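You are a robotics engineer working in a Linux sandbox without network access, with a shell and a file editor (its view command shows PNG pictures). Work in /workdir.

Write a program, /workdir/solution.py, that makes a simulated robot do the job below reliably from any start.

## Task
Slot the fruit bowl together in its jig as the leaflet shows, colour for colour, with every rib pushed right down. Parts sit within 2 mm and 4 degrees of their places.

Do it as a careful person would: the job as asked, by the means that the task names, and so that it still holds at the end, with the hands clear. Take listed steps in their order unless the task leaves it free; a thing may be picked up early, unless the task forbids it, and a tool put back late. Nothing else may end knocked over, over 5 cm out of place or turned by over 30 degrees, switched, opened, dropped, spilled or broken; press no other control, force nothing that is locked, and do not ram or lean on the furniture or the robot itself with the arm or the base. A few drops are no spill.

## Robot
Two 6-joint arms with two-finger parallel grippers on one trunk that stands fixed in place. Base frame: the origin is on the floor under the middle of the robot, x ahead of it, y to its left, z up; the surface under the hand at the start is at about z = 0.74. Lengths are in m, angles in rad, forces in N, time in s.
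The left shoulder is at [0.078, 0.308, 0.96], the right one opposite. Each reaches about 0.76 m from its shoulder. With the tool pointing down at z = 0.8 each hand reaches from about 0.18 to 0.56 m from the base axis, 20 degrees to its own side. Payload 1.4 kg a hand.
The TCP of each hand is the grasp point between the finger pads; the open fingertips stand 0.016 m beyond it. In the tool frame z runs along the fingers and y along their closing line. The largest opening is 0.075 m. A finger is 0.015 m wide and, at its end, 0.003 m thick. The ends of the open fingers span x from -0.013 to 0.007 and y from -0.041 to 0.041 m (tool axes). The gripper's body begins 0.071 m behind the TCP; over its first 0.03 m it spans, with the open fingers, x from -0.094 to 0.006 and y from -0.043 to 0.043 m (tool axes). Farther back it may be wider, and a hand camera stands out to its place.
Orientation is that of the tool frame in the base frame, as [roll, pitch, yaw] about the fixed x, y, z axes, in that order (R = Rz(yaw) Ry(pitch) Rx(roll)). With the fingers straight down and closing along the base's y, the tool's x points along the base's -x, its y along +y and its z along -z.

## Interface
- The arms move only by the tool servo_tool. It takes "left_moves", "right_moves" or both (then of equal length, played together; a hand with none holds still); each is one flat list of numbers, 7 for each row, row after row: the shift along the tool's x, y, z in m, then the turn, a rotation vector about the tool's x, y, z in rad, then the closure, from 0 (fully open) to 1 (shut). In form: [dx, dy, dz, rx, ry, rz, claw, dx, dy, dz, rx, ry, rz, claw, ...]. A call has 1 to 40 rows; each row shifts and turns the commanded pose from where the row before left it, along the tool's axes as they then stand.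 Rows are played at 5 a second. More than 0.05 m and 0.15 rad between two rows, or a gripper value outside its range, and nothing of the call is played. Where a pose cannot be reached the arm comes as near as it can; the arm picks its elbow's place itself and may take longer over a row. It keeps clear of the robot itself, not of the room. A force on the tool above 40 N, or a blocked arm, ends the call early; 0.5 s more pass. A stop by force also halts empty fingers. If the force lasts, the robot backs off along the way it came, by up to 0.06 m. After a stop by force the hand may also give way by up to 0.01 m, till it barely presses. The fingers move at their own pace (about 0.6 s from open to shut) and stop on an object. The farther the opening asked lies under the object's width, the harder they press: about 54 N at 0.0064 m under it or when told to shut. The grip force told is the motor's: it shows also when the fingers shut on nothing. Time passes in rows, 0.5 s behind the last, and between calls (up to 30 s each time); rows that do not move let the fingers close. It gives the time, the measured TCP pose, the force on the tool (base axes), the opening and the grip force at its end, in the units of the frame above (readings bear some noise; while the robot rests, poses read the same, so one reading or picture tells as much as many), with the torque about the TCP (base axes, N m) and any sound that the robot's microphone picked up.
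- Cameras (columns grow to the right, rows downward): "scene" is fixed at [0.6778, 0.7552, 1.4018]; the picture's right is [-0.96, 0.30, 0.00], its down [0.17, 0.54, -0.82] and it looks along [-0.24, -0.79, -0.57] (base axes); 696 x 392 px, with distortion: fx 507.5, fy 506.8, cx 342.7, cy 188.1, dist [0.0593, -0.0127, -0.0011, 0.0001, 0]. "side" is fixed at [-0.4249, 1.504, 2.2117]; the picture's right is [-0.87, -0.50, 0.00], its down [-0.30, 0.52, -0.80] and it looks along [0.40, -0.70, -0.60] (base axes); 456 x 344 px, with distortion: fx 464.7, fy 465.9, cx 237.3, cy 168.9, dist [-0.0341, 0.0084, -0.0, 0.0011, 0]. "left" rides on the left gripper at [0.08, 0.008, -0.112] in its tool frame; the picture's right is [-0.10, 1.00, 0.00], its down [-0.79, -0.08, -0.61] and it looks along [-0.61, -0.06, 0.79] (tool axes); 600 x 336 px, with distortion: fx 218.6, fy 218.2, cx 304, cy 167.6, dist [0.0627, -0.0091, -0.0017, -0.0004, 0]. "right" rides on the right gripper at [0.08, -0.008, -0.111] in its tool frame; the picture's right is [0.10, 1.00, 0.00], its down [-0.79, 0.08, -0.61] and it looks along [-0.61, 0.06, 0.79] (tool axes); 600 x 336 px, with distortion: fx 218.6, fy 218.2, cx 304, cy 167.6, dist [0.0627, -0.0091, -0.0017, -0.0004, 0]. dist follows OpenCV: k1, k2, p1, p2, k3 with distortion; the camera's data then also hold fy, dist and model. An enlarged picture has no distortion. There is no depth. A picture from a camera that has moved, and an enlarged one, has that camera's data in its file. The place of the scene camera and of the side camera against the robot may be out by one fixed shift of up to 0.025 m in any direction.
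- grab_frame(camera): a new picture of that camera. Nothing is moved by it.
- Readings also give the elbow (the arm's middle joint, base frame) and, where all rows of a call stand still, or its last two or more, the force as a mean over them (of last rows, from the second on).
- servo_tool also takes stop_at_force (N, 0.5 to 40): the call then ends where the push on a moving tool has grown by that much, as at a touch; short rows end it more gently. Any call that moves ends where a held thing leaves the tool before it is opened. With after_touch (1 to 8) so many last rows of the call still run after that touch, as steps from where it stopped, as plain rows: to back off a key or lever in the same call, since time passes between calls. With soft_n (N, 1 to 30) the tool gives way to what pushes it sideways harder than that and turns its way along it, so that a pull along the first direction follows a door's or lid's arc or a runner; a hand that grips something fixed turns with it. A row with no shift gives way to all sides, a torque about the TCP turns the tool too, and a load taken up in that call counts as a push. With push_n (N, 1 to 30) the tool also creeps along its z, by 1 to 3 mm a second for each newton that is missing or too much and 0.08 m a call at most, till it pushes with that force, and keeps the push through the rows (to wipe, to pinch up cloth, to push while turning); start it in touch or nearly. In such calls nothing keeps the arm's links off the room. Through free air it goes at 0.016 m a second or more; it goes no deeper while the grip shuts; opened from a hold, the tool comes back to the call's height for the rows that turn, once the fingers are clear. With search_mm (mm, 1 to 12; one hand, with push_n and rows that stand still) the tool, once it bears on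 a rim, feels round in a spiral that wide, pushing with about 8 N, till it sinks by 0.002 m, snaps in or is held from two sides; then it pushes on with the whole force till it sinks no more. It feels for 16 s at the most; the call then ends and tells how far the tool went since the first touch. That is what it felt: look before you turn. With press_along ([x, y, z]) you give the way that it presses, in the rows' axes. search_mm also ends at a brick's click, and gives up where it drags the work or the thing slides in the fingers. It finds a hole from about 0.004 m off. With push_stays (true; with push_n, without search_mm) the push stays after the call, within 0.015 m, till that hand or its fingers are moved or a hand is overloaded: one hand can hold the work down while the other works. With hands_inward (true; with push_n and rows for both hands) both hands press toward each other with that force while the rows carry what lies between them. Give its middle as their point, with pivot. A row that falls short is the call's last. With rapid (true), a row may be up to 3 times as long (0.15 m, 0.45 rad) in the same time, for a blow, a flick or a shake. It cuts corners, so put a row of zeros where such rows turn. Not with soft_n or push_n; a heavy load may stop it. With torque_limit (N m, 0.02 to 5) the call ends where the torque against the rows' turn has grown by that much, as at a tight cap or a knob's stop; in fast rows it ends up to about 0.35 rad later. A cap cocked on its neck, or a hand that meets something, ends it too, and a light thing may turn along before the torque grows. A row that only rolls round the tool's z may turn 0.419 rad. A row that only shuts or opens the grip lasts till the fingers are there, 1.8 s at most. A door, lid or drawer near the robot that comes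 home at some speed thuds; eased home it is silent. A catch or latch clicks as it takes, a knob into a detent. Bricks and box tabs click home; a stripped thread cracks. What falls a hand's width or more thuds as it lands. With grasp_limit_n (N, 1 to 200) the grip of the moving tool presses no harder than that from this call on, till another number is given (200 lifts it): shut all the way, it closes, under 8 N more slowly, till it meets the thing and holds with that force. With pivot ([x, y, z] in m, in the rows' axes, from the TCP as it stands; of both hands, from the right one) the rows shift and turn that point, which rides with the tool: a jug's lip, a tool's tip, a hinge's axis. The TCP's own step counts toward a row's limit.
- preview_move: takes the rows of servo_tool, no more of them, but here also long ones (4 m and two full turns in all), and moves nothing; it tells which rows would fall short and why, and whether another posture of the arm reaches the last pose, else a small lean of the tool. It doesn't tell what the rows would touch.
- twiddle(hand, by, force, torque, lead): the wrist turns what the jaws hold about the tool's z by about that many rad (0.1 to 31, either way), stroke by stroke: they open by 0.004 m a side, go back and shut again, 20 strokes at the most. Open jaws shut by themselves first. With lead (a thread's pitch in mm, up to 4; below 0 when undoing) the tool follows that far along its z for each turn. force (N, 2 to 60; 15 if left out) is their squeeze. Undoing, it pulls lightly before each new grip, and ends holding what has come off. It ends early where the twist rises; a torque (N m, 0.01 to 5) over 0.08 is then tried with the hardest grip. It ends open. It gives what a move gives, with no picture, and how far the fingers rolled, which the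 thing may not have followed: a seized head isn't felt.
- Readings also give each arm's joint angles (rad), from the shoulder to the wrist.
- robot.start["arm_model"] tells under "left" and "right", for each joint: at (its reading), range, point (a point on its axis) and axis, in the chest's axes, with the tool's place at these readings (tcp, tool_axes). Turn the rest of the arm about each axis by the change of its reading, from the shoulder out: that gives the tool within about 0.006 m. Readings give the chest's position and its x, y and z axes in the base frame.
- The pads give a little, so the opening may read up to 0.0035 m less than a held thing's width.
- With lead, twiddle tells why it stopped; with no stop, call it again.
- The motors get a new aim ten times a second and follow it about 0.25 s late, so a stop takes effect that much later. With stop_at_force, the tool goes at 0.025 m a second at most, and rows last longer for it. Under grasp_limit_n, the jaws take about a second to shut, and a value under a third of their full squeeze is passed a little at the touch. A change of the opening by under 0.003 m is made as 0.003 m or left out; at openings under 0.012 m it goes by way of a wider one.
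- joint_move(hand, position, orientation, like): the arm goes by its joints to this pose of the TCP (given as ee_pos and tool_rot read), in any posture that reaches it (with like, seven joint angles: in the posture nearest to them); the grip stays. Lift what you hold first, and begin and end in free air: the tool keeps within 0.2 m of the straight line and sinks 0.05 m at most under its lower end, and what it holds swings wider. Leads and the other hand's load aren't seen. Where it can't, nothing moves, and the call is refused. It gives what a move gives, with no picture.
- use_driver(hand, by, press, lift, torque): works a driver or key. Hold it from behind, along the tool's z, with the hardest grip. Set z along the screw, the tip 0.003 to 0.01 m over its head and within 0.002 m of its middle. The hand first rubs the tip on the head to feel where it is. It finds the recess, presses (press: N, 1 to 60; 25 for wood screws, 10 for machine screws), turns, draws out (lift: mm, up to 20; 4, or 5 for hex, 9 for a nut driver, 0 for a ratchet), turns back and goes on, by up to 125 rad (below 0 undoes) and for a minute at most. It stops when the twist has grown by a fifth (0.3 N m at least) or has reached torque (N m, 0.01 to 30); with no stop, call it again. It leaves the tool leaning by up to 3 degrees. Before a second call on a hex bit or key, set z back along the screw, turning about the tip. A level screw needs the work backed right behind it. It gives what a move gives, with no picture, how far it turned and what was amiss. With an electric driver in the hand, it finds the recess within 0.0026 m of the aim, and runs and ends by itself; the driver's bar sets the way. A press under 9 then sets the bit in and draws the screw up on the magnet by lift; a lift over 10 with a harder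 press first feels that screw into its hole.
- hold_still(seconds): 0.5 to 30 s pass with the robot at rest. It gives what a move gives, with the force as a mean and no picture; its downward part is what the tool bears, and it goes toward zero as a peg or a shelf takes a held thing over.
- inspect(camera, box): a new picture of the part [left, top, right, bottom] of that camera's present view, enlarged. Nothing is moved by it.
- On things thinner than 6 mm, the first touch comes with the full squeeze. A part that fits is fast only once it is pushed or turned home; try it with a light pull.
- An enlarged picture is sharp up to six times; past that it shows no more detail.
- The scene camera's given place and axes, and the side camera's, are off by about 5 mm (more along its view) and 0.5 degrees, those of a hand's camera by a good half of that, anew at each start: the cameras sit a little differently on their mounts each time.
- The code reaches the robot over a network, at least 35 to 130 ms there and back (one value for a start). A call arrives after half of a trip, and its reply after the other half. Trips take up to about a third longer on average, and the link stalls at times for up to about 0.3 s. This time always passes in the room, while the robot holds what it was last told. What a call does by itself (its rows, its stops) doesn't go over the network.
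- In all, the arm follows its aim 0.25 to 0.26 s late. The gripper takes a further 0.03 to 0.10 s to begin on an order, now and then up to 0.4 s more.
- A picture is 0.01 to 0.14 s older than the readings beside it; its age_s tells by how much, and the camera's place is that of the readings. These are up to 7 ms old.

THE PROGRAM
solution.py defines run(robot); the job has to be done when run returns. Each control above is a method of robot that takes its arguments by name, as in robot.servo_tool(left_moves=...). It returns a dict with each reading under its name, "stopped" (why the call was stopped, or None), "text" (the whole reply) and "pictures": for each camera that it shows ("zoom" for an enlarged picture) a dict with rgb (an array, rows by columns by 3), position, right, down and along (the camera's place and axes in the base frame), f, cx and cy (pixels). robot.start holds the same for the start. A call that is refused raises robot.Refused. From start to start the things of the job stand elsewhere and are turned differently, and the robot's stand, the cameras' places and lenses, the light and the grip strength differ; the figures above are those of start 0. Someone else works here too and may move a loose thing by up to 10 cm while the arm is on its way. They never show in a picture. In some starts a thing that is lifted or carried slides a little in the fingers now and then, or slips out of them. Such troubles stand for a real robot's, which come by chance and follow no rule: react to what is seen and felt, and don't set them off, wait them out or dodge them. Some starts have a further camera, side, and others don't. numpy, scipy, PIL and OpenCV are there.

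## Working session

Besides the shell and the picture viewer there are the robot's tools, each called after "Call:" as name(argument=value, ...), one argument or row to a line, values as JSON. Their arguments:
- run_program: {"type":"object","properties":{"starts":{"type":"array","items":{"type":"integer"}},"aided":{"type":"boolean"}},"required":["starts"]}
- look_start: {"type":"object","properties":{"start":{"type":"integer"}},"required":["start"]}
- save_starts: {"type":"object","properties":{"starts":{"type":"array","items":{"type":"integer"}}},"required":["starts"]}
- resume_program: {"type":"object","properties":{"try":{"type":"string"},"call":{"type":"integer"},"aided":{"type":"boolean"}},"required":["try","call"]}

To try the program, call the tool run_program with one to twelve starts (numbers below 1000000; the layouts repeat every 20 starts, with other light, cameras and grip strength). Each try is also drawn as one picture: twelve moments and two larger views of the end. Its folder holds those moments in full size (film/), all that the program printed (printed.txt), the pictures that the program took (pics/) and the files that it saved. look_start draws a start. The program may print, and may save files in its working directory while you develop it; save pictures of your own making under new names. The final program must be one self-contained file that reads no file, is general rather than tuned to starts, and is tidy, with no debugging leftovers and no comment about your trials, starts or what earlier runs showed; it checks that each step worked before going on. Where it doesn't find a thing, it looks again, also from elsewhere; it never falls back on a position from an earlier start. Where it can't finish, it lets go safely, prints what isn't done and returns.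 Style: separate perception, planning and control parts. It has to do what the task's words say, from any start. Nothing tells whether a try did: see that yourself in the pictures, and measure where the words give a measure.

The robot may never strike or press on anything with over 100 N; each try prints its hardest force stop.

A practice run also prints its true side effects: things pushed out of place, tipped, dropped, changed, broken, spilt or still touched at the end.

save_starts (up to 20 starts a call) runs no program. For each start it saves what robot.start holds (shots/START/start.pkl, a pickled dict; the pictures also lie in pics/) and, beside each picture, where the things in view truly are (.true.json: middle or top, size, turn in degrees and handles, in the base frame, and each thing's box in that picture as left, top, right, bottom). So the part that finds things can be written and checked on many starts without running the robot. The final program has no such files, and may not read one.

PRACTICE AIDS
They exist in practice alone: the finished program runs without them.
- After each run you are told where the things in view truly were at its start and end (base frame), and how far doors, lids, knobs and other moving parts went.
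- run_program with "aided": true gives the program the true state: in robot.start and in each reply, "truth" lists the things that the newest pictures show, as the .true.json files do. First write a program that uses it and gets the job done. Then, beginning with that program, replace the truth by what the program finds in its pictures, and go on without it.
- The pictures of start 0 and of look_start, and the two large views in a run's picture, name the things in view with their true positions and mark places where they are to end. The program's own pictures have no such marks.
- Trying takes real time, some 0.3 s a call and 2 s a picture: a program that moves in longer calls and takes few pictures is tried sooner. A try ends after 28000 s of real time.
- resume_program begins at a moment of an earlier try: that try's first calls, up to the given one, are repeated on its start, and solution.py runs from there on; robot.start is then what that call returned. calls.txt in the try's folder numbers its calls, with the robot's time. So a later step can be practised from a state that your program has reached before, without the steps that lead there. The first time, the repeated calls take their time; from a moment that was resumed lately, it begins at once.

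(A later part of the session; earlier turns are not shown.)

```bash
cd /workdir && cat src/a_head.py src/b_kit.py src/e_scene.py
```

```text
"""Slots the fruit bowl together in its jig.

The file has five parts: geometry, the things of the job, perception, planning and control.
Poses are 4 x 4 matrices in the robot's base frame. A rib's own x runs along it, z points up
and its origin is the middle of its lower edge.
"""
import contextlib
import dataclasses
import functools
import itertools

import cv2
import numpy as np
from scipy.optimize import linear_sum_assignment
from scipy.spatial.transform import Rotation

# ======================================================================================
# Geometry
# ======================================================================================

MM = 0.001
DEG = np.pi / 180
X, Y, Z = np.eye(3)


def turn(rotvec):
    return cv2.Rodrigues(np.asarray(rotvec, float))[0]


def rotvec(R):
    return Rotation.from_matrix(R).as_rotvec()


def frame(p=(0, 0, 0), R=None):
    T = np.eye(4)
    T[:3, 3] = p
    if R is not None:
        T[:3, :3] = R
    return T


def shift(x=0.0, y=0.0, z=0.0):
    return frame((x, y, z))


def raised(pose, height):
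    return shift(z=height) @ pose


def spin(axis, angle):
    return frame(R=turn(axis * angle))


inv = np.linalg.inv
FLIP = spin(Z, np.pi)


def carry(T, points):
    return np.asarray(points) @ np.swapaxes(T[..., :3, :3], -1, -2) + (T[:3, 3] if T.ndim == 2 else T[:, None, :3, 3])


def nudge(step):
    """The pose change made of a shift (first three numbers) and a rotation vector."""
    return frame(step[:3], turn(step[3:]))


def gap(A, B):
    """The step, in the axes of A, that leads from pose A to pose B."""
    D = inv(A) @ B
    return np.concatenate([D[..., :3, 3], rotvec(D[..., :3, :3])], axis=-1)


def line(A, B, mm=20, degrees=5):
    """Poses on the straight way from A to B, B included, no farther apart than this."""
    step = gap(A, B)
    count = int(max(np.linalg.norm(step[:3]) / (mm * MM), np.linalg.norm(step[3:]) / (degrees * DEG))) + 1
    return [A @ nudge(step * (k + 1) / count) for k in range(count)]


def grid(xs, ys, zs):
    """All points with these coordinates (mm)."""
    return np.stack(np.meshgrid(xs, ys, zs, indexing="ij"), -1).reshape(-1, 3) * MM


def sigma(mm, degrees):
    return np.r_[np.broadcast_to(mm, 3) * MM, np.broadcast_to(degrees, 3) * DEG]


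class Solid:
    """A flat outline in x and z (counter-clockwise), drawn out along y, with points sampled on its edges."""

    def __init__(self, outline, thickness, colour=np.zeros((2, 3)), place=np.eye(4), spacing=2.5 * MM):
        n = len(outline)
        this, after = np.arange(n), (np.arange(n) + 1) % n
        front = np.c_[outline[:, 0], np.full(n, -thickness / 2), outline[:, 1]]
        self.corners = carry(place, np.r_[front, front + thickness * Y])
        run = front[after] - front
        rim = np.cross(Y, run / np.linalg.norm(run, axis=1)[:, None])
        self.normals = np.r_[rim, [-Y, Y]] @ place[:3, :3].T
        self.faces = list(np.c_[this, after, after + n, this + n]) + [this, this + n]
        self.anchor = np.array([face[0] for face in self.faces])
        self.levels = (self.normals * self.corners[self.anchor]).sum(1, keepdims=True)
        self.colour = np.asarray(colour, float)
        edges = [(i + side * n, after[i] + side * n, i, n + side) for i in this for side in (0, 1)]
        edges += [(after[i], after[i] + n, i, after[i]) for i in this if rim[i] @ rim[after[i]] < 0.9]
        rows, parts = [], []
        for edge in edges:
            count = int(np.linalg.norm(self.corners[edge[1]] - self.corners[edge[0]]) / spacing + 0.4)
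            rows += [edge] * count
            parts += [(k + 0.5) / count for k in range(count)]
        rows = np.array(rows)
        start, end = self.corners[rows[:, 0]], self.corners[rows[:, 1]]
        self.points = start + (end - start) * np.array(parts)[:, None]
        self.tangents = (end - start) / np.linalg.norm(end - start, axis=1)[:, None]
        self.beside = rows[:, 2:]

    def distance(self, points):
        """How near these points come to the solid, which must be convex (below 0: inside)."""
        return (self.normals @ points.T - self.levels).max(0).min(initial=1.0)


class Body:
    """Something rigid with a pose. In pictures, bodies that are not `modelled` only hide others."""

    def __init__(self, solids=(), pose=np.eye(4), modelled=True):
        self.solids, self.pose, self.modelled = list(solids), pose.copy(), modelled

    def points(self, pose=None):
        return carry(self.pose if pose is None else pose, np.concatenate([solid.points for solid in self.solids]))


# ======================================================================================
# The things of the job (lengths in this part are in mm unless multiplied by MM)
# ======================================================================================

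TABLE_HEIGHT, TABLE_EDGE = 0.741, 0.2
WORK_MIDDLE = (0.52, 0.0)
PLATE = 8
THICKNESS, SLOT, CHAMFER, PITCH = 6, 6.55, 1.55, 34
COMB_PLACES, COMB_HEIGHT, COMB_FLOOR = (-51, 51), 20, 8.2
RACK_PITCH, RACK_SLOT = 32, 8.4

# The leaflet, step by step: which ribs, and how far from the bowl's middle they stand.
LEAFLET = [("long", "walnut", 17), ("long", "padauk", 51), ("long", "maple", 85),
           ("short", "walnut", 0), ("short", "padauk", 34), ("short", "oak", 68), ("short", "maple", 102)]

# The look of upright and of level faces.
TABLE_COLOUR, GRIPPER_COLOUR = (195, 195, 200), (42, 42, 45)
COLOURS = {"walnut": [(55, 40, 32), (85, 65, 58)], "padauk": [(135, 52, 40), (160, 72, 60)],
           "oak": [(140, 105, 58), (180, 145, 95)], "maple": [(160, 153, 143), (205, 202, 195)],
           "plate": [(88, 96, 110), (132, 142, 160)], "comb": [(98, 106, 120), (195, 200, 215)]}


def slotted(height, start, end, slots, inward):
    """An edge that follows height(x) from start to end, with chamfered slots given as (x, floor)."""
    points = []
    for middle, floor in list(slots) + [(end + SLOT / 2 + CHAMFER, None)]:
        stop = middle - SLOT / 2 - CHAMFER
        points += [(x, height(x)) for x in np.linspace(start, stop, 2 + int((stop - start) / 5))]
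        if floor is not None:
            left, right = middle - SLOT / 2, middle + SLOT / 2
            points += [(left, height(left) + inward * CHAMFER), (left, floor),
                       (right, floor), (right, height(right) + inward * CHAMFER)]
            start = right + CHAMFER
    return points


def outline(lower, upper, half_length, end_height):
    """Joins a lower and an upper edge; the upper corners are chamfered."""
    corner = end_height - CHAMFER
    return np.array(lower + [(half_length, corner)] + upper[::-1] + [(-half_length, corner)]) * MM


def rectangle(left, right, low, high):
    return np.array([(left, low), (right, low), (right, high), (left, high)]) * MM


class Pattern:
    """One kind of rib: an upright slice of the bowl, `offset` from its middle."""

    def __init__(self, kind, wood, offset):
        self.name, self.kind, self.wood, self.offset = f"{kind} {wood} rib", kind, wood, offset
        self.along, self.across = (140, 124) if kind == "long" else (124, 140)
        self.half_length = end = self.along * (1 - (offset / self.across) ** 3) ** (1 / 3)
        self.crossings = PITCH * (np.arange(-3, 4) if kind == "long" else np.arange(-2.5, 3))
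        laps = [(x, (self.top(x) + self.bottom(x)) / 2) for x in self.crossings]
        above, below = (laps, [(x, COMB_FLOOR) for x in COMB_PLACES]) if kind == "long" else ([], laps)
        edge = outline(slotted(self.bottom, -end, end, below, 1),
                       slotted(self.top, CHAMFER - end, end - CHAMFER, above, -1), end, self.top(end))
        self.solid = Solid(edge, THICKNESS * MM, COLOURS[wood])
        lower = [(x, self.bottom(x)) for x in end * np.array([-1, -0.9, -0.75, -0.55, 0.55, 0.75, 0.9, 1])]
        self.hull = Solid(np.array(lower + [(end, self.top(end)), (-end, self.top(end))]) * MM, THICKNESS * MM)

    def radius(self, x):
        return ((abs(x) / self.along) ** 3 + (self.offset / self.across) ** 3) ** (1 / 3)

    def top(self, x):
        return 30 + 42 * self.radius(x) ** 2.2

    def bottom(self, x):
        return 50.4 * (max(0, self.radius(x) - 0.75) / 0.25) ** 2.14

    def seats(self):
        """Where ribs of this kind belong, in the jig's frame."""
        offsets = sorted({-self.offset * MM, self.offset * MM})
        return [shift(x=d) @ spin(Z, -90 * DEG) if self.kind == "long" else shift(y=d) for d in offsets]

    def entry_heights(self):
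        """How high over its seat (m) the rib can first touch, and where it has to be in line both ways."""
        if self.kind == "long":
            return COMB_HEIGHT * MM, (COMB_HEIGHT - COMB_FLOOR) * MM
        height = max(self.top(x) - self.bottom(x) for x in self.crossings)
        return height * MM, height / 2 * MM

    def blunt_height(self):
        """How high over its seat (m) a tooth without a lead-in meets the rib below; None if it has no such tooth."""
        slot = self.crossings[-1]
        tooth = slot + SLOT / 2
        if self.kind == "short" and self.bottom(tooth + CHAMFER) - self.bottom(tooth) > CHAMFER / 2:
            return ((self.top(slot) + self.bottom(slot)) / 2 - self.bottom(tooth + CHAMFER)) * MM
        return None

    def safe_height(self):
        """How low (m) the rib has to be to be surely in all its slots."""
        gate = self.entry_heights()[1]
        return gate - 3 * MM if self.kind == "long" else min(0.6 * gate, (self.blunt_height() or gate) - 4 * MM)


KINDS = ("long", "short")
PATTERNS = [Pattern(*step) for step in LEAFLET]


class Rib(Body):
    def __init__(self, pattern, pose):
        super().__init__([pattern.solid], pose)
        self.pattern, self.lost = pattern, False

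    def middle(self):
        return carry(self.pose, Z * 25 * MM)


def jig_solids():
    """The plate, whose top is the frame's z = 0, and the two combs, which run along x."""
    slots = [(x, COMB_FLOOR) for x in PITCH * np.arange(-2.5, 3)]
    comb = outline([(-104, 0), (104, 0)], slotted(lambda x: COMB_HEIGHT, CHAMFER - 104, 104 - CHAMFER, slots, -1),
                   104, COMB_HEIGHT)
    return [Solid(rectangle(-115, 115, -PLATE, 0), 260 * MM, COLOURS["plate"])] + [
        Solid(comb, THICKNESS * MM, COLOURS["comb"], shift(y=y * MM)) for y in COMB_PLACES]


def rack_slots(count):
    return [shift(y=(k - (count - 1) / 2) * RACK_PITCH * MM) for k in range(count)]


def rack_solids(count):
    """A base, whose top is the frame's z = 0, and blocks with a slot along x between each two."""
    middles = [slot[1, 3] / MM for slot in rack_slots(count)]
    end = middles[-1] + RACK_SLOT / 2 + 18
    walls = [-end] + [y + side * RACK_SLOT / 2 for y in middles for side in (-1, 1)] + [end]
    return [Solid(rectangle(-50, 50, -PLATE, 0), 2 * end * MM, COLOURS["plate"])] + [
        Solid(rectangle(-36, 36, 0, 11.8), (b - a) * MM, COLOURS["plate"], shift(y=(a + b) / 2 * MM))
        for a, b in zip(walls[::2], walls[1::2])]


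WIDEST = 75
FINGERTIP = 16


class Gripper:
    """Convex pieces that enclose the gripper in the tool frame, with the fingers this far apart."""

    FINGER = [([(-15, 7), (6.5, 7), (6.5, 16), (-6, 16)], 4.5), ([(-27, -5), (6.5, -5), (6.5, 7), (-15, 7)], 6.5),
              ([(-42, -20), (6.5, -20), (6.5, -5), (-27, -5)], 12), ([(-57, -35), (6.5, -35), (6.5, -20), (-42, -20)], 18),
              ([(-94, -62), (6.5, -62), (6.5, -35), (-57, -35), (-94, -47)], 23)]
    HOUSING = [(rectangle(-94, 6, -90, -62), 86), (rectangle(-76, -12, -205, -90), 64),
               (rectangle(-12, 80, -130, -114), 24), (rectangle(74, 102, -136, -108), 40)]

    def __init__(self, opening):
        self.fingers = [Solid(np.array(shape) * MM, thick * MM, place=shift(y=side * (opening + thick) / 2 * MM),
                              spacing=6 * MM) for shape, thick in self.FINGER for side in (-1, 1)]
        self.housing = [Solid(shape, width * MM, spacing=6 * MM) for shape, width in self.HOUSING]
        self.solids = self.fingers + self.housing


gripper = functools.cache(Gripper)


def fingertip(tool):
    return (tool @ shift(z=FINGERTIP * MM))[..., :3, 3]


def by_faces(hold):
    """Whether a tool at this pose in a rib's frame shuts on the rib's faces, and not on its edges."""
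    return np.abs(hold[..., 1, 1]) > 0.7



class Hand:
    """Where one gripper, its camera and the rib in it are thought to be."""

    def __init__(self, start, side):
        self.side, self.outward = side, 1 if side == "left" else -1
        self.chain = Chain(start, side)
        self.read(start)
        self.camera = start["pictures"][side]
        self.calibration = Calibration(self.chain, inv(self.chain.forward(self.q)) @ camera_pose(self.camera), self.q)
        self.eye, self.body = Body(), Body(modelled=False)
        self.opening = WIDEST
        self.partner = self.rib = self.grip = None
        self.update()

    def read(self, reply):
        self.reading = reply[f"{self.side}_ee_pos"], reply[f"{self.side}_tool_rot"]
        self.angles = reply[f"{self.side}_joint angles"]
        self.width = round(reply[f"{self.side}_width"] / MM + 0.7)
        tool = frame(self.reading[0], Rotation.from_euler("xyz", self.reading[1]).as_matrix())
        self.q = self.chain.posture(tool, np.array(self.angles)[self.chain.used])

    def update(self):
        """Puts the camera, the gripper and its load where the joints now say."""
        self.calibration.moved(self.q)
        self.eye.pose = self.calibration.eye()
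        self.follow_eye()
        if self.rib:
            self.rib.pose = self.eye.pose @ self.grip

    def follow_eye(self):
        self.body.pose = self.eye.pose @ inv(self.calibration.mount())
        self.body.solids = gripper(self.opening or self.width).solids

    def hold(self):
        """The tool's pose in the frame of the rib that it holds."""
        return inv(self.calibration.mount() @ self.grip)

    def pinch(self):
        """The same, but at the fingertips."""
        return self.hold() @ shift(z=FINGERTIP * MM)


# ======================================================================================
# Perception: keeping track of the scene
# ======================================================================================

# The doubt about a held rib, in the tool's axes, and about one that was set in.
SLIDING, STEADY, BY_EDGES = sigma((3, 1, 3), (0.8, 3, 0.8)), sigma((0.3, 1, 0.3), (0.8, 0.2, 0.8)), sigma(3, 3)
SEATED = sigma((0.6, 0.6, 2.5), (1.2, 1, 0.3))


def face_on(rib, views):
    """Those of the views that show the rib's face and not just its edge."""
    eyes = [carry(inv(rib.pose), view.eye.pose[:3, 3]) for view in views]
    return [view for view, eye in zip(views, eyes) if abs(eye[1]) > 0.3 * np.linalg.norm(eye)]


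def facing(seat, rib):
    """The seat, turned the way round that the rib stands."""
    return seat if seat[:3, 0] @ rib.pose[:3, 0] > 0 else seat @ FLIP


def offset(rib, seat):
    return gap(facing(seat, rib), rib.pose)


def stands_in(rib, seat):
    """Whether the rib stands in the row of slots of this seat, however high or cocked."""
    error = np.abs(offset(rib, seat))
    return error[2] - 0.085 * error[4] < rib.pattern.entry_heights()[0] and (error < sigma((60, 5, 99), (12, 15, 3))).all()


def is_in_slots(rib, seat):
    return (np.abs(offset(rib, seat)) < sigma((3, 3, 0.9 * rib.pattern.entry_heights()[1] / MM), (10, 10, 2))).all()


def is_home(rib, seat):
    error = np.abs(offset(rib, seat))
    return (error < sigma(1.5, (3.6, 1, 1))).all() and error[2] + error[4] * 0.1 < 1.7 * MM


class Scene:
    """What is known of the jig, the racks and the ribs. The jig's place anchors all the rest."""

    # A screen, in the jig's frame, that keeps the hands off the leaflet standing behind the jig.
    SCREEN = np.concatenate([grid(134 + z / 2, range(-300, 231, 10), z) for z in range(0, 260, 10)])

    def __init__(self, hands):
        self.hands = hands
        self.jig, self.racks, self.ribs, self.seats = None, {}, [], {}

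    def things(self, but=None):
        return [self.jig, *self.racks.values()] + [rib for rib in self.ribs if rib is not but and not rib.lost]

    def bodies(self):
        return self.things() + [hand.body for hand in self.hands]

    def obstacles(self, but=None):
        """Points on all things but this rib."""
        points = [body.points() for body in self.things(but)] + [carry(self.jig.pose, self.SCREEN)]
        for body in (self.jig, *self.racks.values()):
            x, y, _ = body.solids[0].corners.max(0) / MM
            points.append(carry(body.pose, grid(np.arange(-x, x, 3), np.arange(-y, y, 3), 0)))
        return np.concatenate(points)

    def row_of(self, rib):
        """The seat, right or wrong, in whose slots the rib stands; None if there is none."""
        seats = [self.jig.pose @ seat for pattern in PATTERNS if pattern.kind == rib.pattern.kind for seat in pattern.seats()]
        return next((facing(seat, rib) for seat in seats if stands_in(rib, seat)), None)

    def orient(self, hand, view):
        """Finds a hand's camera against the things known, even if it is some degrees off; says if that worked."""
        told, known = hand.eye.pose, self.things(hand.rib)
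        motions = told @ steps(0, 0, 0, range(-10, 11), range(-10, 11), range(-6, 7, 2)) @ inv(told)
        found = []
        for hand.eye.pose in best_apart(inv(motions) @ told, search(view, self.bodies(), known, motions, 3), 4, 1, 2.5):
            fit = Fit([view], known + [hand.body], [Belief(hand.eye, sigma(20, 4))], (8, 6, 4, 3), hand.follow_eye)
            found.append((fit.support(*known), hand.eye.pose, fit.covariance_of(hand.eye)))
        support, pose, covariance = max(found, key=lambda entry: entry[0])
        note("orient", hand.side, np.array([entry[0] for entry in found]), gap(told, pose) / U6)
        if support > 0.62:
            hand.calibration.learn(pose, covariance)
        hand.update()
        return support > 0.62

    def regrip(self, hand, views):
        """Finds a rib that has slid in the fingers; says if that worked."""
        rib, pinch = hand.rib, hand.pinch()
        start = rib.pose @ pinch
        for reach, turns in ((range(-24, 25, 3), range(-30, 31, 2)), (range(-48, 49, 4), range(-70, 71, 2))):
            poses = start @ steps(reach, 0, reach, 0, turns, 0) @ inv(pinch)
            support = hunt(views, self.bodies(), rib, poses, sigma(3, 2), margin=0.08)
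            if support > 0.45:
                break
        note(" slid", gap(hand.eye.pose @ hand.grip, rib.pose) / U6)
        if support > 0.3:
            hand.grip = inv(hand.eye.pose) @ rib.pose
        return support > 0.3

    def fit(self, hands, views, loose, loaded):
        beliefs = [Belief(body, spread) for body, spread in loose]
        for hand in hands:
            doubt = np.maximum(2 * hand.calibration.doubt(), sigma(1.5, 0.4))
            beliefs.append(Belief(hand.eye, sigma(5, 1.2) if loaded and hand.rib else doubt))
            if hand.rib:
                spread = BY_EDGES if not by_faces(hand.hold()) else SLIDING if face_on(hand.rib, views) else STEADY
                beliefs.append(Belief(hand.rib, spread, hand.eye, hand.pinch()))
        return Fit(views, self.bodies(), beliefs, (10, 6, 4, 3), lambda: [hand.follow_eye() for hand in hands])

    def fix(self, hands, views, loose=(), loaded=False):
        """Fixes these hands' cameras, a held rib and the loose (body, doubt) pairs in their views.

        Gives the fit, or None if the pictures don't show what is expected. A `loaded` hand is
        bent by what it presses on, so nothing is learnt of its joints.
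        """
        keep("before", self)
        holder = next((hand for hand in hands if hand.rib), None)
        rib = holder and holder.rib
        fit = self.fit(hands, views, loose, loaded)
        astray = [(hand, view) for hand, view in zip(hands, views) if fit.belies(self.things(rib), hand.eye, 0.4)]
        slid = rib and (fit.belies([rib], None, 0.4) or any(fit.belies([rib], view.eye, 0.55) for view in face_on(rib, views)))
        if astray or slid:
            found = all(self.orient(hand, view) for hand, view in astray) and (not rib or self.regrip(holder, views))
            for hand in hands:
                hand.update()
            if not found:
                return None
            fit = self.fit(hands, views, loose, loaded)
        keep("after", self, views, fit)
        for hand in hands:
            note(" eye", hand.side, gap(hand.calibration.eye(), hand.eye.pose) / U6, "sup %.2f" % fit.support(*self.things(rib), eye=hand.eye))
            if hand.rib:
                note(" grip", gap(hand.eye.pose @ hand.grip, rib.pose) / U6, "sup", np.array([fit.support(rib, eye=a.eye) for a in hands]), "doubt", fit.doubt(rib) / U6)
                hand.grip = inv(hand.eye.pose) @ rib.pose
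            if not (loaded and hand.rib):
                hand.calibration.learn(hand.eye.pose, fit.covariance_of(hand.eye))
                hand.update()
        return fit

    def add_rack(self, view, middle):
        """Looks for a rack not yet found, with its ribs, near this point of the table."""
        found = [find_rack(view, middle, kind, self.bodies()) + (kind,) for kind in KINDS]
        support, rack, ribs, kind = max(found, key=lambda entry: entry[0])
        if support > 0.55 and kind not in self.racks:
            self.racks[kind] = rack
            self.ribs += ribs

    def strays(self, views):
        """Checks the ribs that were set in; gives for each that isn't home how well its pose is borne out."""
        for rib, seat in self.seats.items():
            rib.pose = seat
        fit = self.fix(self.hands, views, [(rib, SEATED) for rib in self.seats])
        if fit is None:
            return None
        strays = {}
        for rib, seat in self.seats.items():
            support = fit.support(rib)
            if support < 0.5:
                lifts = steps(0, 0, range(0, 46, 3), 0, np.arange(-9, 10, 1.5), 0)
                support = hunt(views, self.bodies(), rib, seat @ lifts, SEATED, margin=0.12)
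            if support < 0.3 or not is_home(rib, seat):
                strays[rib] = support
                note("STRAY", rib.pattern.name, offset(rib, seat) / U6, "%.2f" % support)
        note("CHECK", list(self.seats)[-1].pattern.name, offset(list(self.seats)[-1], list(self.seats.values())[-1]) / U6, "sup", np.array([fit.support(rib) for rib in self.seats]).round(2) * 100, "z", np.array([offset(*e)[2] for e in self.seats.items()]) / MM)
        return strays
```

```bash
cd /workdir && cat src/f_plan.py
```

```text
# ======================================================================================
# Planning: room and reach
# ======================================================================================

AMPLE = 30 * MM


def tool_pose(position, heading, tilt):
    """The fingers point down, swung by `tilt` toward `heading`; the camera is behind them."""
    return frame(position, turn(Z * heading) @ turn(-Y * tilt) @ np.diag([-1.0, 1.0, -1.0]))


def corners(solids):
    return np.concatenate([solid.corners for solid in solids])


def nearby(points, pose, distance):
    return points[np.linalg.norm(points - pose[:3, 3], axis=1) < distance]


def clearance(solids, pose, points):
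    """The least distance (m) between convex solids at this pose and the points, or AMPLE if that is less."""
    extent, local = corners(solids).T, pose[:3, :3].T @ points.T - (pose[:3, 3] @ pose[:3, :3])[:, None]
    close = (local > extent.min(1, keepdims=True) - AMPLE) & (local < extent.max(1, keepdims=True) + AMPLE)
    local = local[:, close.all(0)].T
    return min([AMPLE] + [solid.distance(local) for solid in solids])


def room(solids, pose, points):
    """The clearance from the points and from the table."""
    return min(carry(pose, corners(solids))[:, 2].min() - TABLE_HEIGHT, clearance(solids, pose, points))


def crowding(distance, least=1.5 * MM):
    return np.inf if distance < least else (max(0, 10 - distance / MM) / 3.5) ** 2


def strain(arm, tools):
    """How awkward these tool poses are for an arm: 0 if easy, infinite if out of reach."""
    q, miss = arm.calibration.posture(tools, arm.chain.rest)
    margin = np.minimum(q - arm.chain.low, arm.chain.high - q)
    cost = ((np.maximum(0, 0.25 - margin) / 0.15) ** 2).sum(-1)
    cost = cost + (np.maximum(0, 1.05 - q[..., 2]) / 0.2) ** 2 + (np.maximum(0, 0.85 - q[..., 2]) / 0.1) ** 2
    return np.where(miss < 0.5 * MM, cost, np.inf)


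def ranked(costs):
    """The indices of the finite costs, the lowest first."""
    return np.argsort(costs)[:np.isfinite(costs).sum()]


def rest_pose(arm):
    return tool_pose((0.28, 0.36 * arm.outward, TABLE_HEIGHT + 0.24), -30 * arm.outward * DEG, 12 * DEG)


def gaze(arm, target, heading, elevation, distance):
    """The tool pose whose camera sees the target from so far off, in the half of its picture free of fingers."""
    tool = tool_pose((0, 0, 0), heading, 70 * DEG - elevation)
    sight = turn(Z * heading) @ (np.cos(elevation), 0, -np.sin(elevation))
    tool[:3, 3] = target - distance * sight - (tool @ arm.calibration.told_mount)[:3, 3]
    return tool


def vantage(arm, target, points, inward, elevation, distance, normal=None):
    """An easy pose, clear of the points, from which the camera sees the target about as wished (degrees, mm).

    A face with the given normal is not to be seen edge-on.
    """
    tools, costs = [], []
    for aside, up, back in itertools.product(range(-50, 51, 10), (-6, 0, 8, 16), (-40, 0, 40, 80)):
        heading = (aside - inward * arm.outward) * DEG
        tools.append(gaze(arm, target, heading, (elevation + up) * DEG, (distance + back) * MM))
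        costs.append((aside / 20) ** 2 + (up / 10) ** 2 + (back / (50 if back > 0 else 25)) ** 2)
    tools = np.array(tools)
    costs = costs + strain(arm, tools)
    if normal is not None:
        sights = (tools @ arm.calibration.told_mount)[:, :3, 3] - target
        costs += (np.maximum(0, 0.45 - np.abs(sights @ normal) / np.linalg.norm(sights, axis=1)) / 0.1) ** 2
    return next((tools[k] for k in ranked(costs) if room(gripper(WIDEST).solids, tools[k], points) >= AMPLE), None)


def travel_room(arm, tool, points):
    """The room round the hand and the rib in it, if it were at this pose."""
    space = room(arm.body.solids, tool, points)
    return min(space, room([arm.rib.pattern.hull], tool @ inv(arm.hold()), points)) if arm.rib else space


def ways(arm, goal, points):
    """Gives rows of postures that lead up, across and down to the goal; low and roomy ones first."""
    calibration, start, wanted = arm.calibration, arm.body.pose, 20 * MM
    middles = [None] + [calibration.posture(raised(rest_pose(arm), 0.04) @ spin(Z, twist * DEG))[0] for twist in (0, -50, 50)]

    def leg(end, height):
        """The postures from an end upward, as far as it is in reach, and how much of the end's room they keep."""
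        q, miss = calibration.posture(np.array([end] + line(end, raised(end, max(0, height - end[2, 3])), 12)))
        q = q[:max(1, np.argmax(np.r_[miss, 1] > 6 * MM))]
        spaces = [travel_room(arm, tool, points) for tool in calibration.tool(q)]
        return q, min(spaces) / min(spaces[0], wanted) if spaces[0] > 2 * MM else 1.0

    tight = []
    for middle, height in itertools.product(middles, min(start[2, 3], goal[2, 3]) + np.arange(0, 200, 20) * MM):
        if middle is None or height > max(start[2, 3], goal[2, 3]) + 40 * MM:
            (up, kept_up), (down, kept_down) = leg(start, height), leg(goal, height)
            stops = [up[-1], down[-1]] if middle is None else [up[-1], middle, down[-1]]
            across = np.concatenate([np.linspace(a, b, 2 + int(np.abs(b - a).max() / 0.04)) for a, b in zip(stops, stops[1:])])
            share = min(kept_up, kept_down, *(travel_room(arm, tool, points) / wanted for tool in calibration.tool(across)))
            way = np.r_[up, across, down[::-1]]
            if share > 0.85:
                note("way", arm.side, round(share, 2), round(height, 3), middle is not None)
                yield way
            elif share > 0.25:
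                tight.append((share, way))
    for share, way in sorted(tight, key=lambda entry: -entry[0]):
        note("way tight", arm.side, round(share, 2))
        yield way


def correction(jacobian, error, tolerance):
    """The joint turns that best remove an error, leaving alone joints whose friction would do more harm than good."""
    J, error = jacobian / tolerance[:, None], error / tolerance
    harm = (J ** 2).sum(0) * (np.array([1.6, 4, 3, 2, 2, 2]) * 1e-3) ** 2
    best = np.inf, None
    for chosen in map(np.array, itertools.product((0, 1), repeat=6)):
        K = J * chosen
        turns = np.linalg.solve(K.T @ K + np.eye(6) / 0.2 ** 2, K.T @ error)
        cost = ((error - K @ turns) ** 2).sum() + harm @ chosen
        if cost < best[0] and chosen.any():
            best = cost, turns
    return best[1]


# ======================================================================================
# Planning: holds on a rib (tool poses in the rib's frame) and its route to the seat
# ======================================================================================

# How much wider (mm) than the rib the fingers stand to pick it up, to hand it over and to let it go in the bowl.
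PICK_PLAY, TIGHT_PLAY, HANDOVER_PLAY, RELEASE_PLAY = 14, 6, 24, 8


def span(pattern, hold):
    """How wide (mm) the rib is between the fingers."""
    x = fingertip(hold)[0] / MM
    return THICKNESS if by_faces(hold) else round((pattern.top(x) - pattern.bottom(x)) * abs(hold[2, 1]))


def backed(hold, distance):
    """The pose, so far off, from which the open fingers slide onto a hold."""
    return raised(hold, distance) if by_faces(hold) and hold[2, 2] < -0.4 else hold @ shift(z=-distance)


def pinch(x, z, tilt):
    """The hold by the faces with the fingertips at this place (mm) that heads along the rib's x."""
    return tool_pose((x * MM, 0, z * MM), 0, tilt * DEG) @ shift(z=-FINGERTIP * MM)


@functools.cache
def pinches(pattern):
    """The holds from above, by which a rib can be set in, and their costs."""
    holds, costs = [], []
    for tilt, x, bite in itertools.product(range(0, 61, 5), np.arange(-110.5, 52, 8.5), (10, 14, 20)):
        hold = pinch(x, pattern.top(x) - bite, tilt)
        space = clearance(gripper(THICKNESS + HANDOVER_PLAY).housing, hold, pattern.solid.points)
        on_slot = pattern.kind == "long" and np.abs(pattern.crossings - x).min() < 6 and bite < 20
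        if abs(x) < pattern.half_length - 20 and space > 4 * MM and not on_slot:
            holds.append(hold)
            costs.append(crowding(space) + ((20 - bite) / 8) ** 2 + ((tilt - 25) / 22) ** 2)
    return np.array(holds), np.array(costs)


@functools.cache
def rescue_holds(pattern):
    """Holds for a rib that has fallen, by its faces from any side or by its edges, and their costs."""
    holds, costs = [], []
    for x in np.arange(-136, 137, 17):
        top, bottom = pattern.top(x), pattern.bottom(x)
        if abs(x) > pattern.half_length - 8 or np.abs(pattern.crossings - x).min() < 6:
            continue
        for tilt, z in itertools.product(range(0, 360, 15), (top - 9, (top + bottom) / 2, bottom + 9)):
            hold = pinch(x, z, tilt)
            along, _, up = hold[:3, 3] / MM + hold[:3, 2] * (FINGERTIP - 8)
            if abs(along) < pattern.half_length and pattern.bottom(along) < up < pattern.top(along):
                holds.append(hold)
                costs.append((x / 80) ** 2 + 2 * (z != (top + bottom) / 2))
        slopes = np.arctan([pattern.top(x + 1) - top, pattern.bottom(x + 1) - bottom])
        if np.ptp(slopes) < 24 * DEG:
            middle = shift(x * MM, 0, (top + bottom) / 2 * MM) @ spin(Y, -slopes.mean()) @ spin(X, 90 * DEG)
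            for heading, tilt, beyond in itertools.product((0, np.pi), range(-20, 51, 10), (0, 7)):
                depth = THICKNESS / 2 + beyond - 6.5 * abs(np.sin(tilt * DEG))
                holds.append(middle @ tool_pose((0, 0, -depth * MM), heading, tilt * DEG) @ shift(z=-FINGERTIP * MM))
                costs.append((x / 45) ** 2 + (tilt / 30) ** 2 + 2 * (beyond == 0))
    spaces = [clearance(gripper(WIDEST).housing, hold, pattern.solid.points) for hold in holds]
    return np.array(holds), np.add(costs, [crowding(space, 6 * MM) for space in spaces])


@dataclasses.dataclass
class Grasp:
    """How a hand takes a rib. The fingers right a leaning rib as they shut, turning it by `righting`."""

    hold: np.ndarray
    opening: int
    righting: np.ndarray = dataclasses.field(default_factory=lambda: np.eye(4))

    def tool(self, pose, back=0.0):
        return pose @ self.righting @ backed(self.hold, back)


def righted(holds, angle):
    """For each hold, the rib's turn about its length between the fingers."""
    pivots = np.tile(np.eye(4), (len(holds), 1, 1))
    pivots[:, :3, 3] = (holds @ shift(z=(FINGERTIP - 7) * MM))[:, :3, 3]
    return pivots @ spin(X, angle) @ inv(pivots)


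def leaning(seat, height, lean):
    """A rib's pose so high over its seat, leaning as far toward `lean` as the combs allow there."""
    engaged = max(0.1, COMB_HEIGHT - COMB_FLOOR - CHAMFER - height / MM)
    most = 0.9 * (SLOT - THICKNESS) / engaged
    pivot = shift(z=COMB_FLOOR * MM)
    return raised(seat, height) @ pivot @ spin(X, np.clip(lean, -most, most)) @ inv(pivot)


def way_in(pattern, seat, lean, low, rocking):
    """The rib's poses from the mouth of its slots down to the height `low`, rocking lengthwise if need be."""
    gate = pattern.entry_heights()[1]
    catch = pattern.blunt_height() or (gate if rocking else -np.inf)
    heights = np.r_[np.arange(gate + 2 * MM, low, -1.5 * MM), low]
    return [leaning(seat, height, lean) @ shift(x=1.5 * MM * (-1) ** k * (-6 * MM < height - catch < 5 * MM))
            for k, height in enumerate(heights)]


def release_height(pattern, tool, points):
    """How high over this pose the fingers stop, so as to keep clear of the points with the rib well in its slots."""
    most = 0.42 * pattern.entry_heights()[1]
    solids = gripper(THICKNESS + RELEASE_PLAY).solids
    return next((h for h in np.arange(0, most, MM) if room(solids, raised(tool, h), points) > 0.5 * MM), most)


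def passing(holds):
    """Roughly the cost of a handover from each of these holds (rows) to each, the hands facing each other."""
    ahead = carry(holds, corners(gripper(THICKNESS + HANDOVER_PLAY).solids))[..., 0].max(1)
    apart = -np.add.outer(ahead, ahead) / MM
    cost = Route.HANDOVER + (np.maximum(0, 45 - apart) / 15) ** 2 + (fingertip(holds)[:, :1] / (120 * MM)) ** 2
    return np.where(apart > 20, cost, np.inf)


@functools.cache
def attitudes():
    """Ways in which a rib may be held out, and how much each departs from upright."""
    angles = np.array(list(itertools.product(range(-180, 180, 15), (-50, -25, 0, 25, 50), range(0, 360, 10))))
    poses = np.tile(np.eye(4), (len(angles), 1, 1))
    poses[:, :3, :3] = Rotation.from_euler("xyz", angles, degrees=True).as_matrix()
    return poses, (angles[:, 0] / 90) ** 2 + (angles[:, 1] / 20) ** 2


def unease(arm, hold):
    """For each of the attitudes, a first guess at how badly it suits an arm with this hold."""
    easy = tool_pose((0, 0, 0), -75 * arm.outward * DEG, 25 * DEG)
    turned = easy[:3, :3].T @ attitudes()[0][:, :3, :3] @ hold[:3, :3]
    return 5 * (1 - turned[:, 2, 2]) + 2 * (1 - turned[:, 1, 1])


class Route:
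    """The best ways for a rib to get to its seat, from where it is or from a hold, by handovers if need be."""

    HANDOVER, RESCUE = 3.5, 20

    def __init__(self, arms, pattern, seat, jig, points):
        self.arms, self.pattern, self.points = arms, pattern, points
        self.holds, self.costs = pinches(pattern)
        self.near = nearby(points, seat, 0.2)
        self.spots = jig.pose[:3, 3] + np.array(list(itertools.product((-120, -80, -40), (-80, -40, 0, 40, 80), (105, 160)))) * MM
        self.spot_costs = (((self.spots - jig.pose[:3, 3]) / MM - (-70, 0, 105)) ** 2 / (80 ** 2, 100 ** 2, 50 ** 2)).sum(1)
        # A long rib may lean as it enters the combs, which spares the arm some reach.
        leans = np.array((0, -4, 4, -8, 8, -12, 12) if pattern.kind == "long" else (0,)) * DEG
        self.entries = [(pose, lean) for pose in (seat, seat @ FLIP) for lean in leans]
        self.passing = passing(self.holds)
        own = {arm: self.setting(arm, self.holds).min(0) + self.costs for arm in arms}
        self.onward = {arm: np.minimum(own[arm], self.costs + (self.passing + own[arm.partner]).min(1)) for arm in arms}

    def setting(self, arm, holds, least=1.5 * MM):
        """The cost of setting the rib in by each entry (rows) with each hold."""
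        gate, solids = self.pattern.entry_heights()[1], gripper(THICKNESS + RELEASE_PLAY).solids
        table = np.array([strain(arm, leaning(seat, gate, lean) @ holds) + 0.8 * abs(lean) / DEG for seat, lean in self.entries])
        lifts = (0, 4) if self.pattern.kind == "long" else (4, 8, 11)
        for k in ranked(table.min(0)):
            row = table[:, k].argmin()
            tool = self.entries[row][0] @ holds[k]
            cost = min(crowding(room(solids, raised(tool, lift * MM), self.near), least) + (lift / 7) ** 2 for lift in lifts)
            table[:, k] = np.where(np.arange(len(table)) == row, table[row, k] + cost, np.inf)
        return table + (fingertip(holds)[:, 0] / (45 * MM)) ** 2

    def pick(self, arm, pose, holds, costs, angles, shunned):
        """The cost and the best grasp on the rib at this pose among these holds, with it righted by one of the angles."""
        near, own = nearby(self.points, pose, 0.33), self.pattern.solid.points
        rightings = np.concatenate([righted(holds, angle * DEG) for angle in angles])
        costs = np.add.outer((np.array(angles) / 15) ** 2, costs).ravel()
        angles, holds = np.repeat(angles, len(holds)), np.tile(holds, (len(angles), 1, 1))
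        tools = pose @ rightings @ holds
        upright = np.abs(tools[:, 2, 1]) < np.abs((pose @ holds)[:, 2, 1])
        costs[(tools[:, 2, 2] > -0.15) | (angles != 0) & ~(upright & by_faces(holds))] = np.inf
        costs += (np.maximum(0, tools[:, 2, 2] + 0.55) / 0.07) ** 2
        for tool in shunned:
            costs += 10 * np.exp(-((gap(tool, tools) / sigma(70, 40)) ** 2).sum(1))
        usable = ranked(costs)
        if len(usable):
            costs[usable] += strain(arm, tools[usable])
        best = np.inf, None
        for k, (play, extra) in itertools.product(ranked(costs), ((PICK_PLAY, 0), (TIGHT_PLAY, 8))):
            if costs[k] + extra >= best[0]:
                continue
            grasp = Grasp(holds[k], span(self.pattern, holds[k]) + play + round(16 * abs(np.tan(angles[k] * DEG))), rightings[k])
            solids, space = gripper(grasp.opening).solids, AMPLE
            for back in np.array([2, 20, 45]) * MM:
                if space > -MM:
                    space = min(space, room(solids, grasp.tool(pose, back), near))
                    if angles[k]:
                        space = min(space, clearance(solids, grasp.tool(np.eye(4), back), own) + 2 * MM)
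            cost = costs[k] + extra + crowding(space, -MM) * (1 if space > 1.5 * MM else 4)
            if cost < best[0] and np.isfinite(strain(arm, grasp.tool(pose, 45 * MM))):
                best = cost, grasp
        return best

    def best_pick(self, rib, failures):
        """The best (arm, rib pose, grasp) to pick the rib up with, unlike the (arm, tool pose) pairs that failed."""
        odd_holds, odd_costs = rescue_holds(self.pattern)
        best, choice = np.inf, None
        for fallen, arm, pose in itertools.product((False, True), self.arms, (rib.pose, rib.pose @ FLIP)):
            onward = np.minimum(self.onward[arm], (self.passing + self.onward[arm.partner]).min(1))
            holds, costs, angles = self.holds, self.costs + np.minimum(onward, self.RESCUE), [0]
            if fallen:
                holds, costs = np.r_[holds, odd_holds], np.r_[costs, odd_costs + self.RESCUE]
                angles = [0, -15, 15, -30, 30, -45, 45]
            if not fallen or best > self.RESCUE:
                cost, grasp = self.pick(arm, pose, holds, costs, angles, [tool for by, tool in failures if by is arm])
                if cost < best:
                    best, choice = cost, (arm, pose, grasp)
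        note("pick cost %.1f" % best)
        return choice

    def meeting(self, giver, given, taken):
        """The cost and the pose of the best place in free air to hand the rib over from one hold to another."""
        taker, (poses, costs) = giver.partner, attitudes()
        costs = costs + unease(giver, given) + unease(taker, taken)
        chosen = np.argsort(costs)[:24]
        places = np.concatenate([frame(spot) @ poses[chosen] for spot in self.spots])
        costs = np.add.outer(self.spot_costs, costs[chosen] - costs.min()).ravel()
        wrists = [(places @ hold @ shift(z=-0.2))[:, 1, 3] for hold in (given, taken)]
        costs[(wrists[0] - wrists[1]) * giver.outward < 0.17] = np.inf
        for arm, hold, back in itertools.product((giver, taker), (given, taken), (0, 45 * MM)):
            usable = ranked(costs)
            if (arm is giver) == (hold is given) and len(usable):
                costs[usable] += strain(arm, places[usable] @ backed(hold, back))
        for k in ranked(costs):
            parts = [([self.pattern.hull], places[k])] + [(gripper(WIDEST).solids, places[k] @ hold) for hold in (given, taken)]
            if all(room(solids, pose, self.points) > 22 * MM for solids, pose in parts):
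                return costs[k], places[k]
        return np.inf, None

    def handover(self, giver, given):
        """The cost of the best handover from this hold on, its place and the other hand's hold."""
        taker, holds = giver.partner, np.r_[self.holds, FLIP @ self.holds]
        costs = self.HANDOVER + np.tile(self.onward[taker], 2)
        giving = Body(gripper(min(WIDEST, span(self.pattern, given) + HANDOVER_PLAY)).solids)
        before, after = giving.points(given), giving.points(backed(given, 40 * MM))
        solids, guesses = gripper(THICKNESS + HANDOVER_PLAY).solids, np.zeros(len(holds))
        attitude_costs = attitudes()[1] + unease(giver, given)
        for k in ranked(costs):
            space = min(clearance(solids, holds[k], np.r_[before, after]), clearance(solids, backed(holds[k], 45 * MM), before))
            costs[k] += ((AMPLE - space) / (6 * MM)) ** 2 if space > 15 * MM else np.inf
            guesses[k] = (attitude_costs + unease(taker, holds[k])).min()
        best = np.inf, np.inf, None, None
        for tried, k in enumerate(ranked(costs + guesses)[:400:4]):
            if best[2] is None or tried < 10 and costs[k] + guesses[k] < best[0] - 1:
                effort, place = self.meeting(giver, given, holds[k])
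                best = min(best, (costs[k] + guesses[k] + effort, costs[k], place, holds[k]), key=lambda entry: entry[0])
        note("handover %.1f %.1f" % best[:2])
        return best[1:]

    def next_step(self, arm, hold):
        """What to do with the rib in this hold: ("set in", seat, lean), ("hand over", place, hold) or (None,)."""
        direct = self.setting(arm, hold[None], least=-MM)[:, 0] if by_faces(hold) else np.array([np.inf])
        note("next step %.1f" % direct.min(), arm.side, fingertip(hold) / MM)
        if not direct.min() < self.HANDOVER + self.onward[arm.partner].min() + 2:
            cost, place, taken = self.handover(arm, hold)
            if cost + 2 < direct.min():
                return "hand over", place, taken
        return ("set in", *self.entries[direct.argmin()]) if np.isfinite(direct.min()) else (None,)


def pressing_pose(arms, rib, points):
    """The best (arm, tool pose) to touch the rib's higher half with shut fingertips; None if there is no way."""
    best, choice = np.inf, None
    for arm, pose in itertools.product(arms, (rib.pose, rib.pose @ FLIP)):
        wish = np.clip(pose[2, 0] / (0.5 * DEG), -1, 1) * 70
        places = [(x, tilt) for x in np.arange(-102, 103, 17) for tilt in range(0, 51, 10)
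                  if np.abs(rib.pattern.crossings - x).min() > 6 and abs(x) < rib.pattern.half_length - 10]
        tools = pose @ np.array([pinch(x, rib.pattern.top(x), tilt) for x, tilt in places])
        costs = strain(arm, tools) + [((x - wish) / 30) ** 2 + (tilt / 25) ** 2 for x, tilt in places]
        for tool, cost in zip(tools, costs):
            if cost < best and room(gripper(0).solids, raised(tool, 8 * MM), np.r_[points, rib.points()]) > 2 * MM:
                best, choice = cost, (arm, tool)
    return choice


def resting_place(arm, points):
    """A tool pose that has the held rib lying as flat as it can on a free part of the table; None if there is none."""
    hull, solids, poses = arm.rib.pattern.hull, arm.body.solids, attitudes()[0]
    poses = poses[(poses @ arm.hold())[:, 2, 2] < -0.6]
    poses = poses[np.argsort(np.ptp(carry(poses, hull.corners)[..., 2], axis=1))[:72]]
    lowest = np.minimum(carry(poses, hull.corners)[..., 2].min(1), carry(poses @ arm.hold(), corners(solids))[..., 2].min(1))
    poses[:, 2, 3] = TABLE_HEIGHT - lowest
    spots = grid(range(300, 580, 40), np.arange(-240, 541, 60) * arm.outward, 0)
    places = np.concatenate([frame(spot) @ poses for spot in spots])
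    tools = places @ arm.hold()
    costs = strain(arm, tools) + 5 * np.linalg.norm(tools[:, :3, 3] - arm.body.pose[:3, 3], axis=1)
    costs[carry(places, hull.corners)[..., 0].min(1) < TABLE_EDGE + 50 * MM] = np.inf
    return next((tools[k] for k in ranked(costs)
                 if min(clearance([hull], places[k], points), clearance(solids, tools[k], points)) > 25 * MM), None)
```

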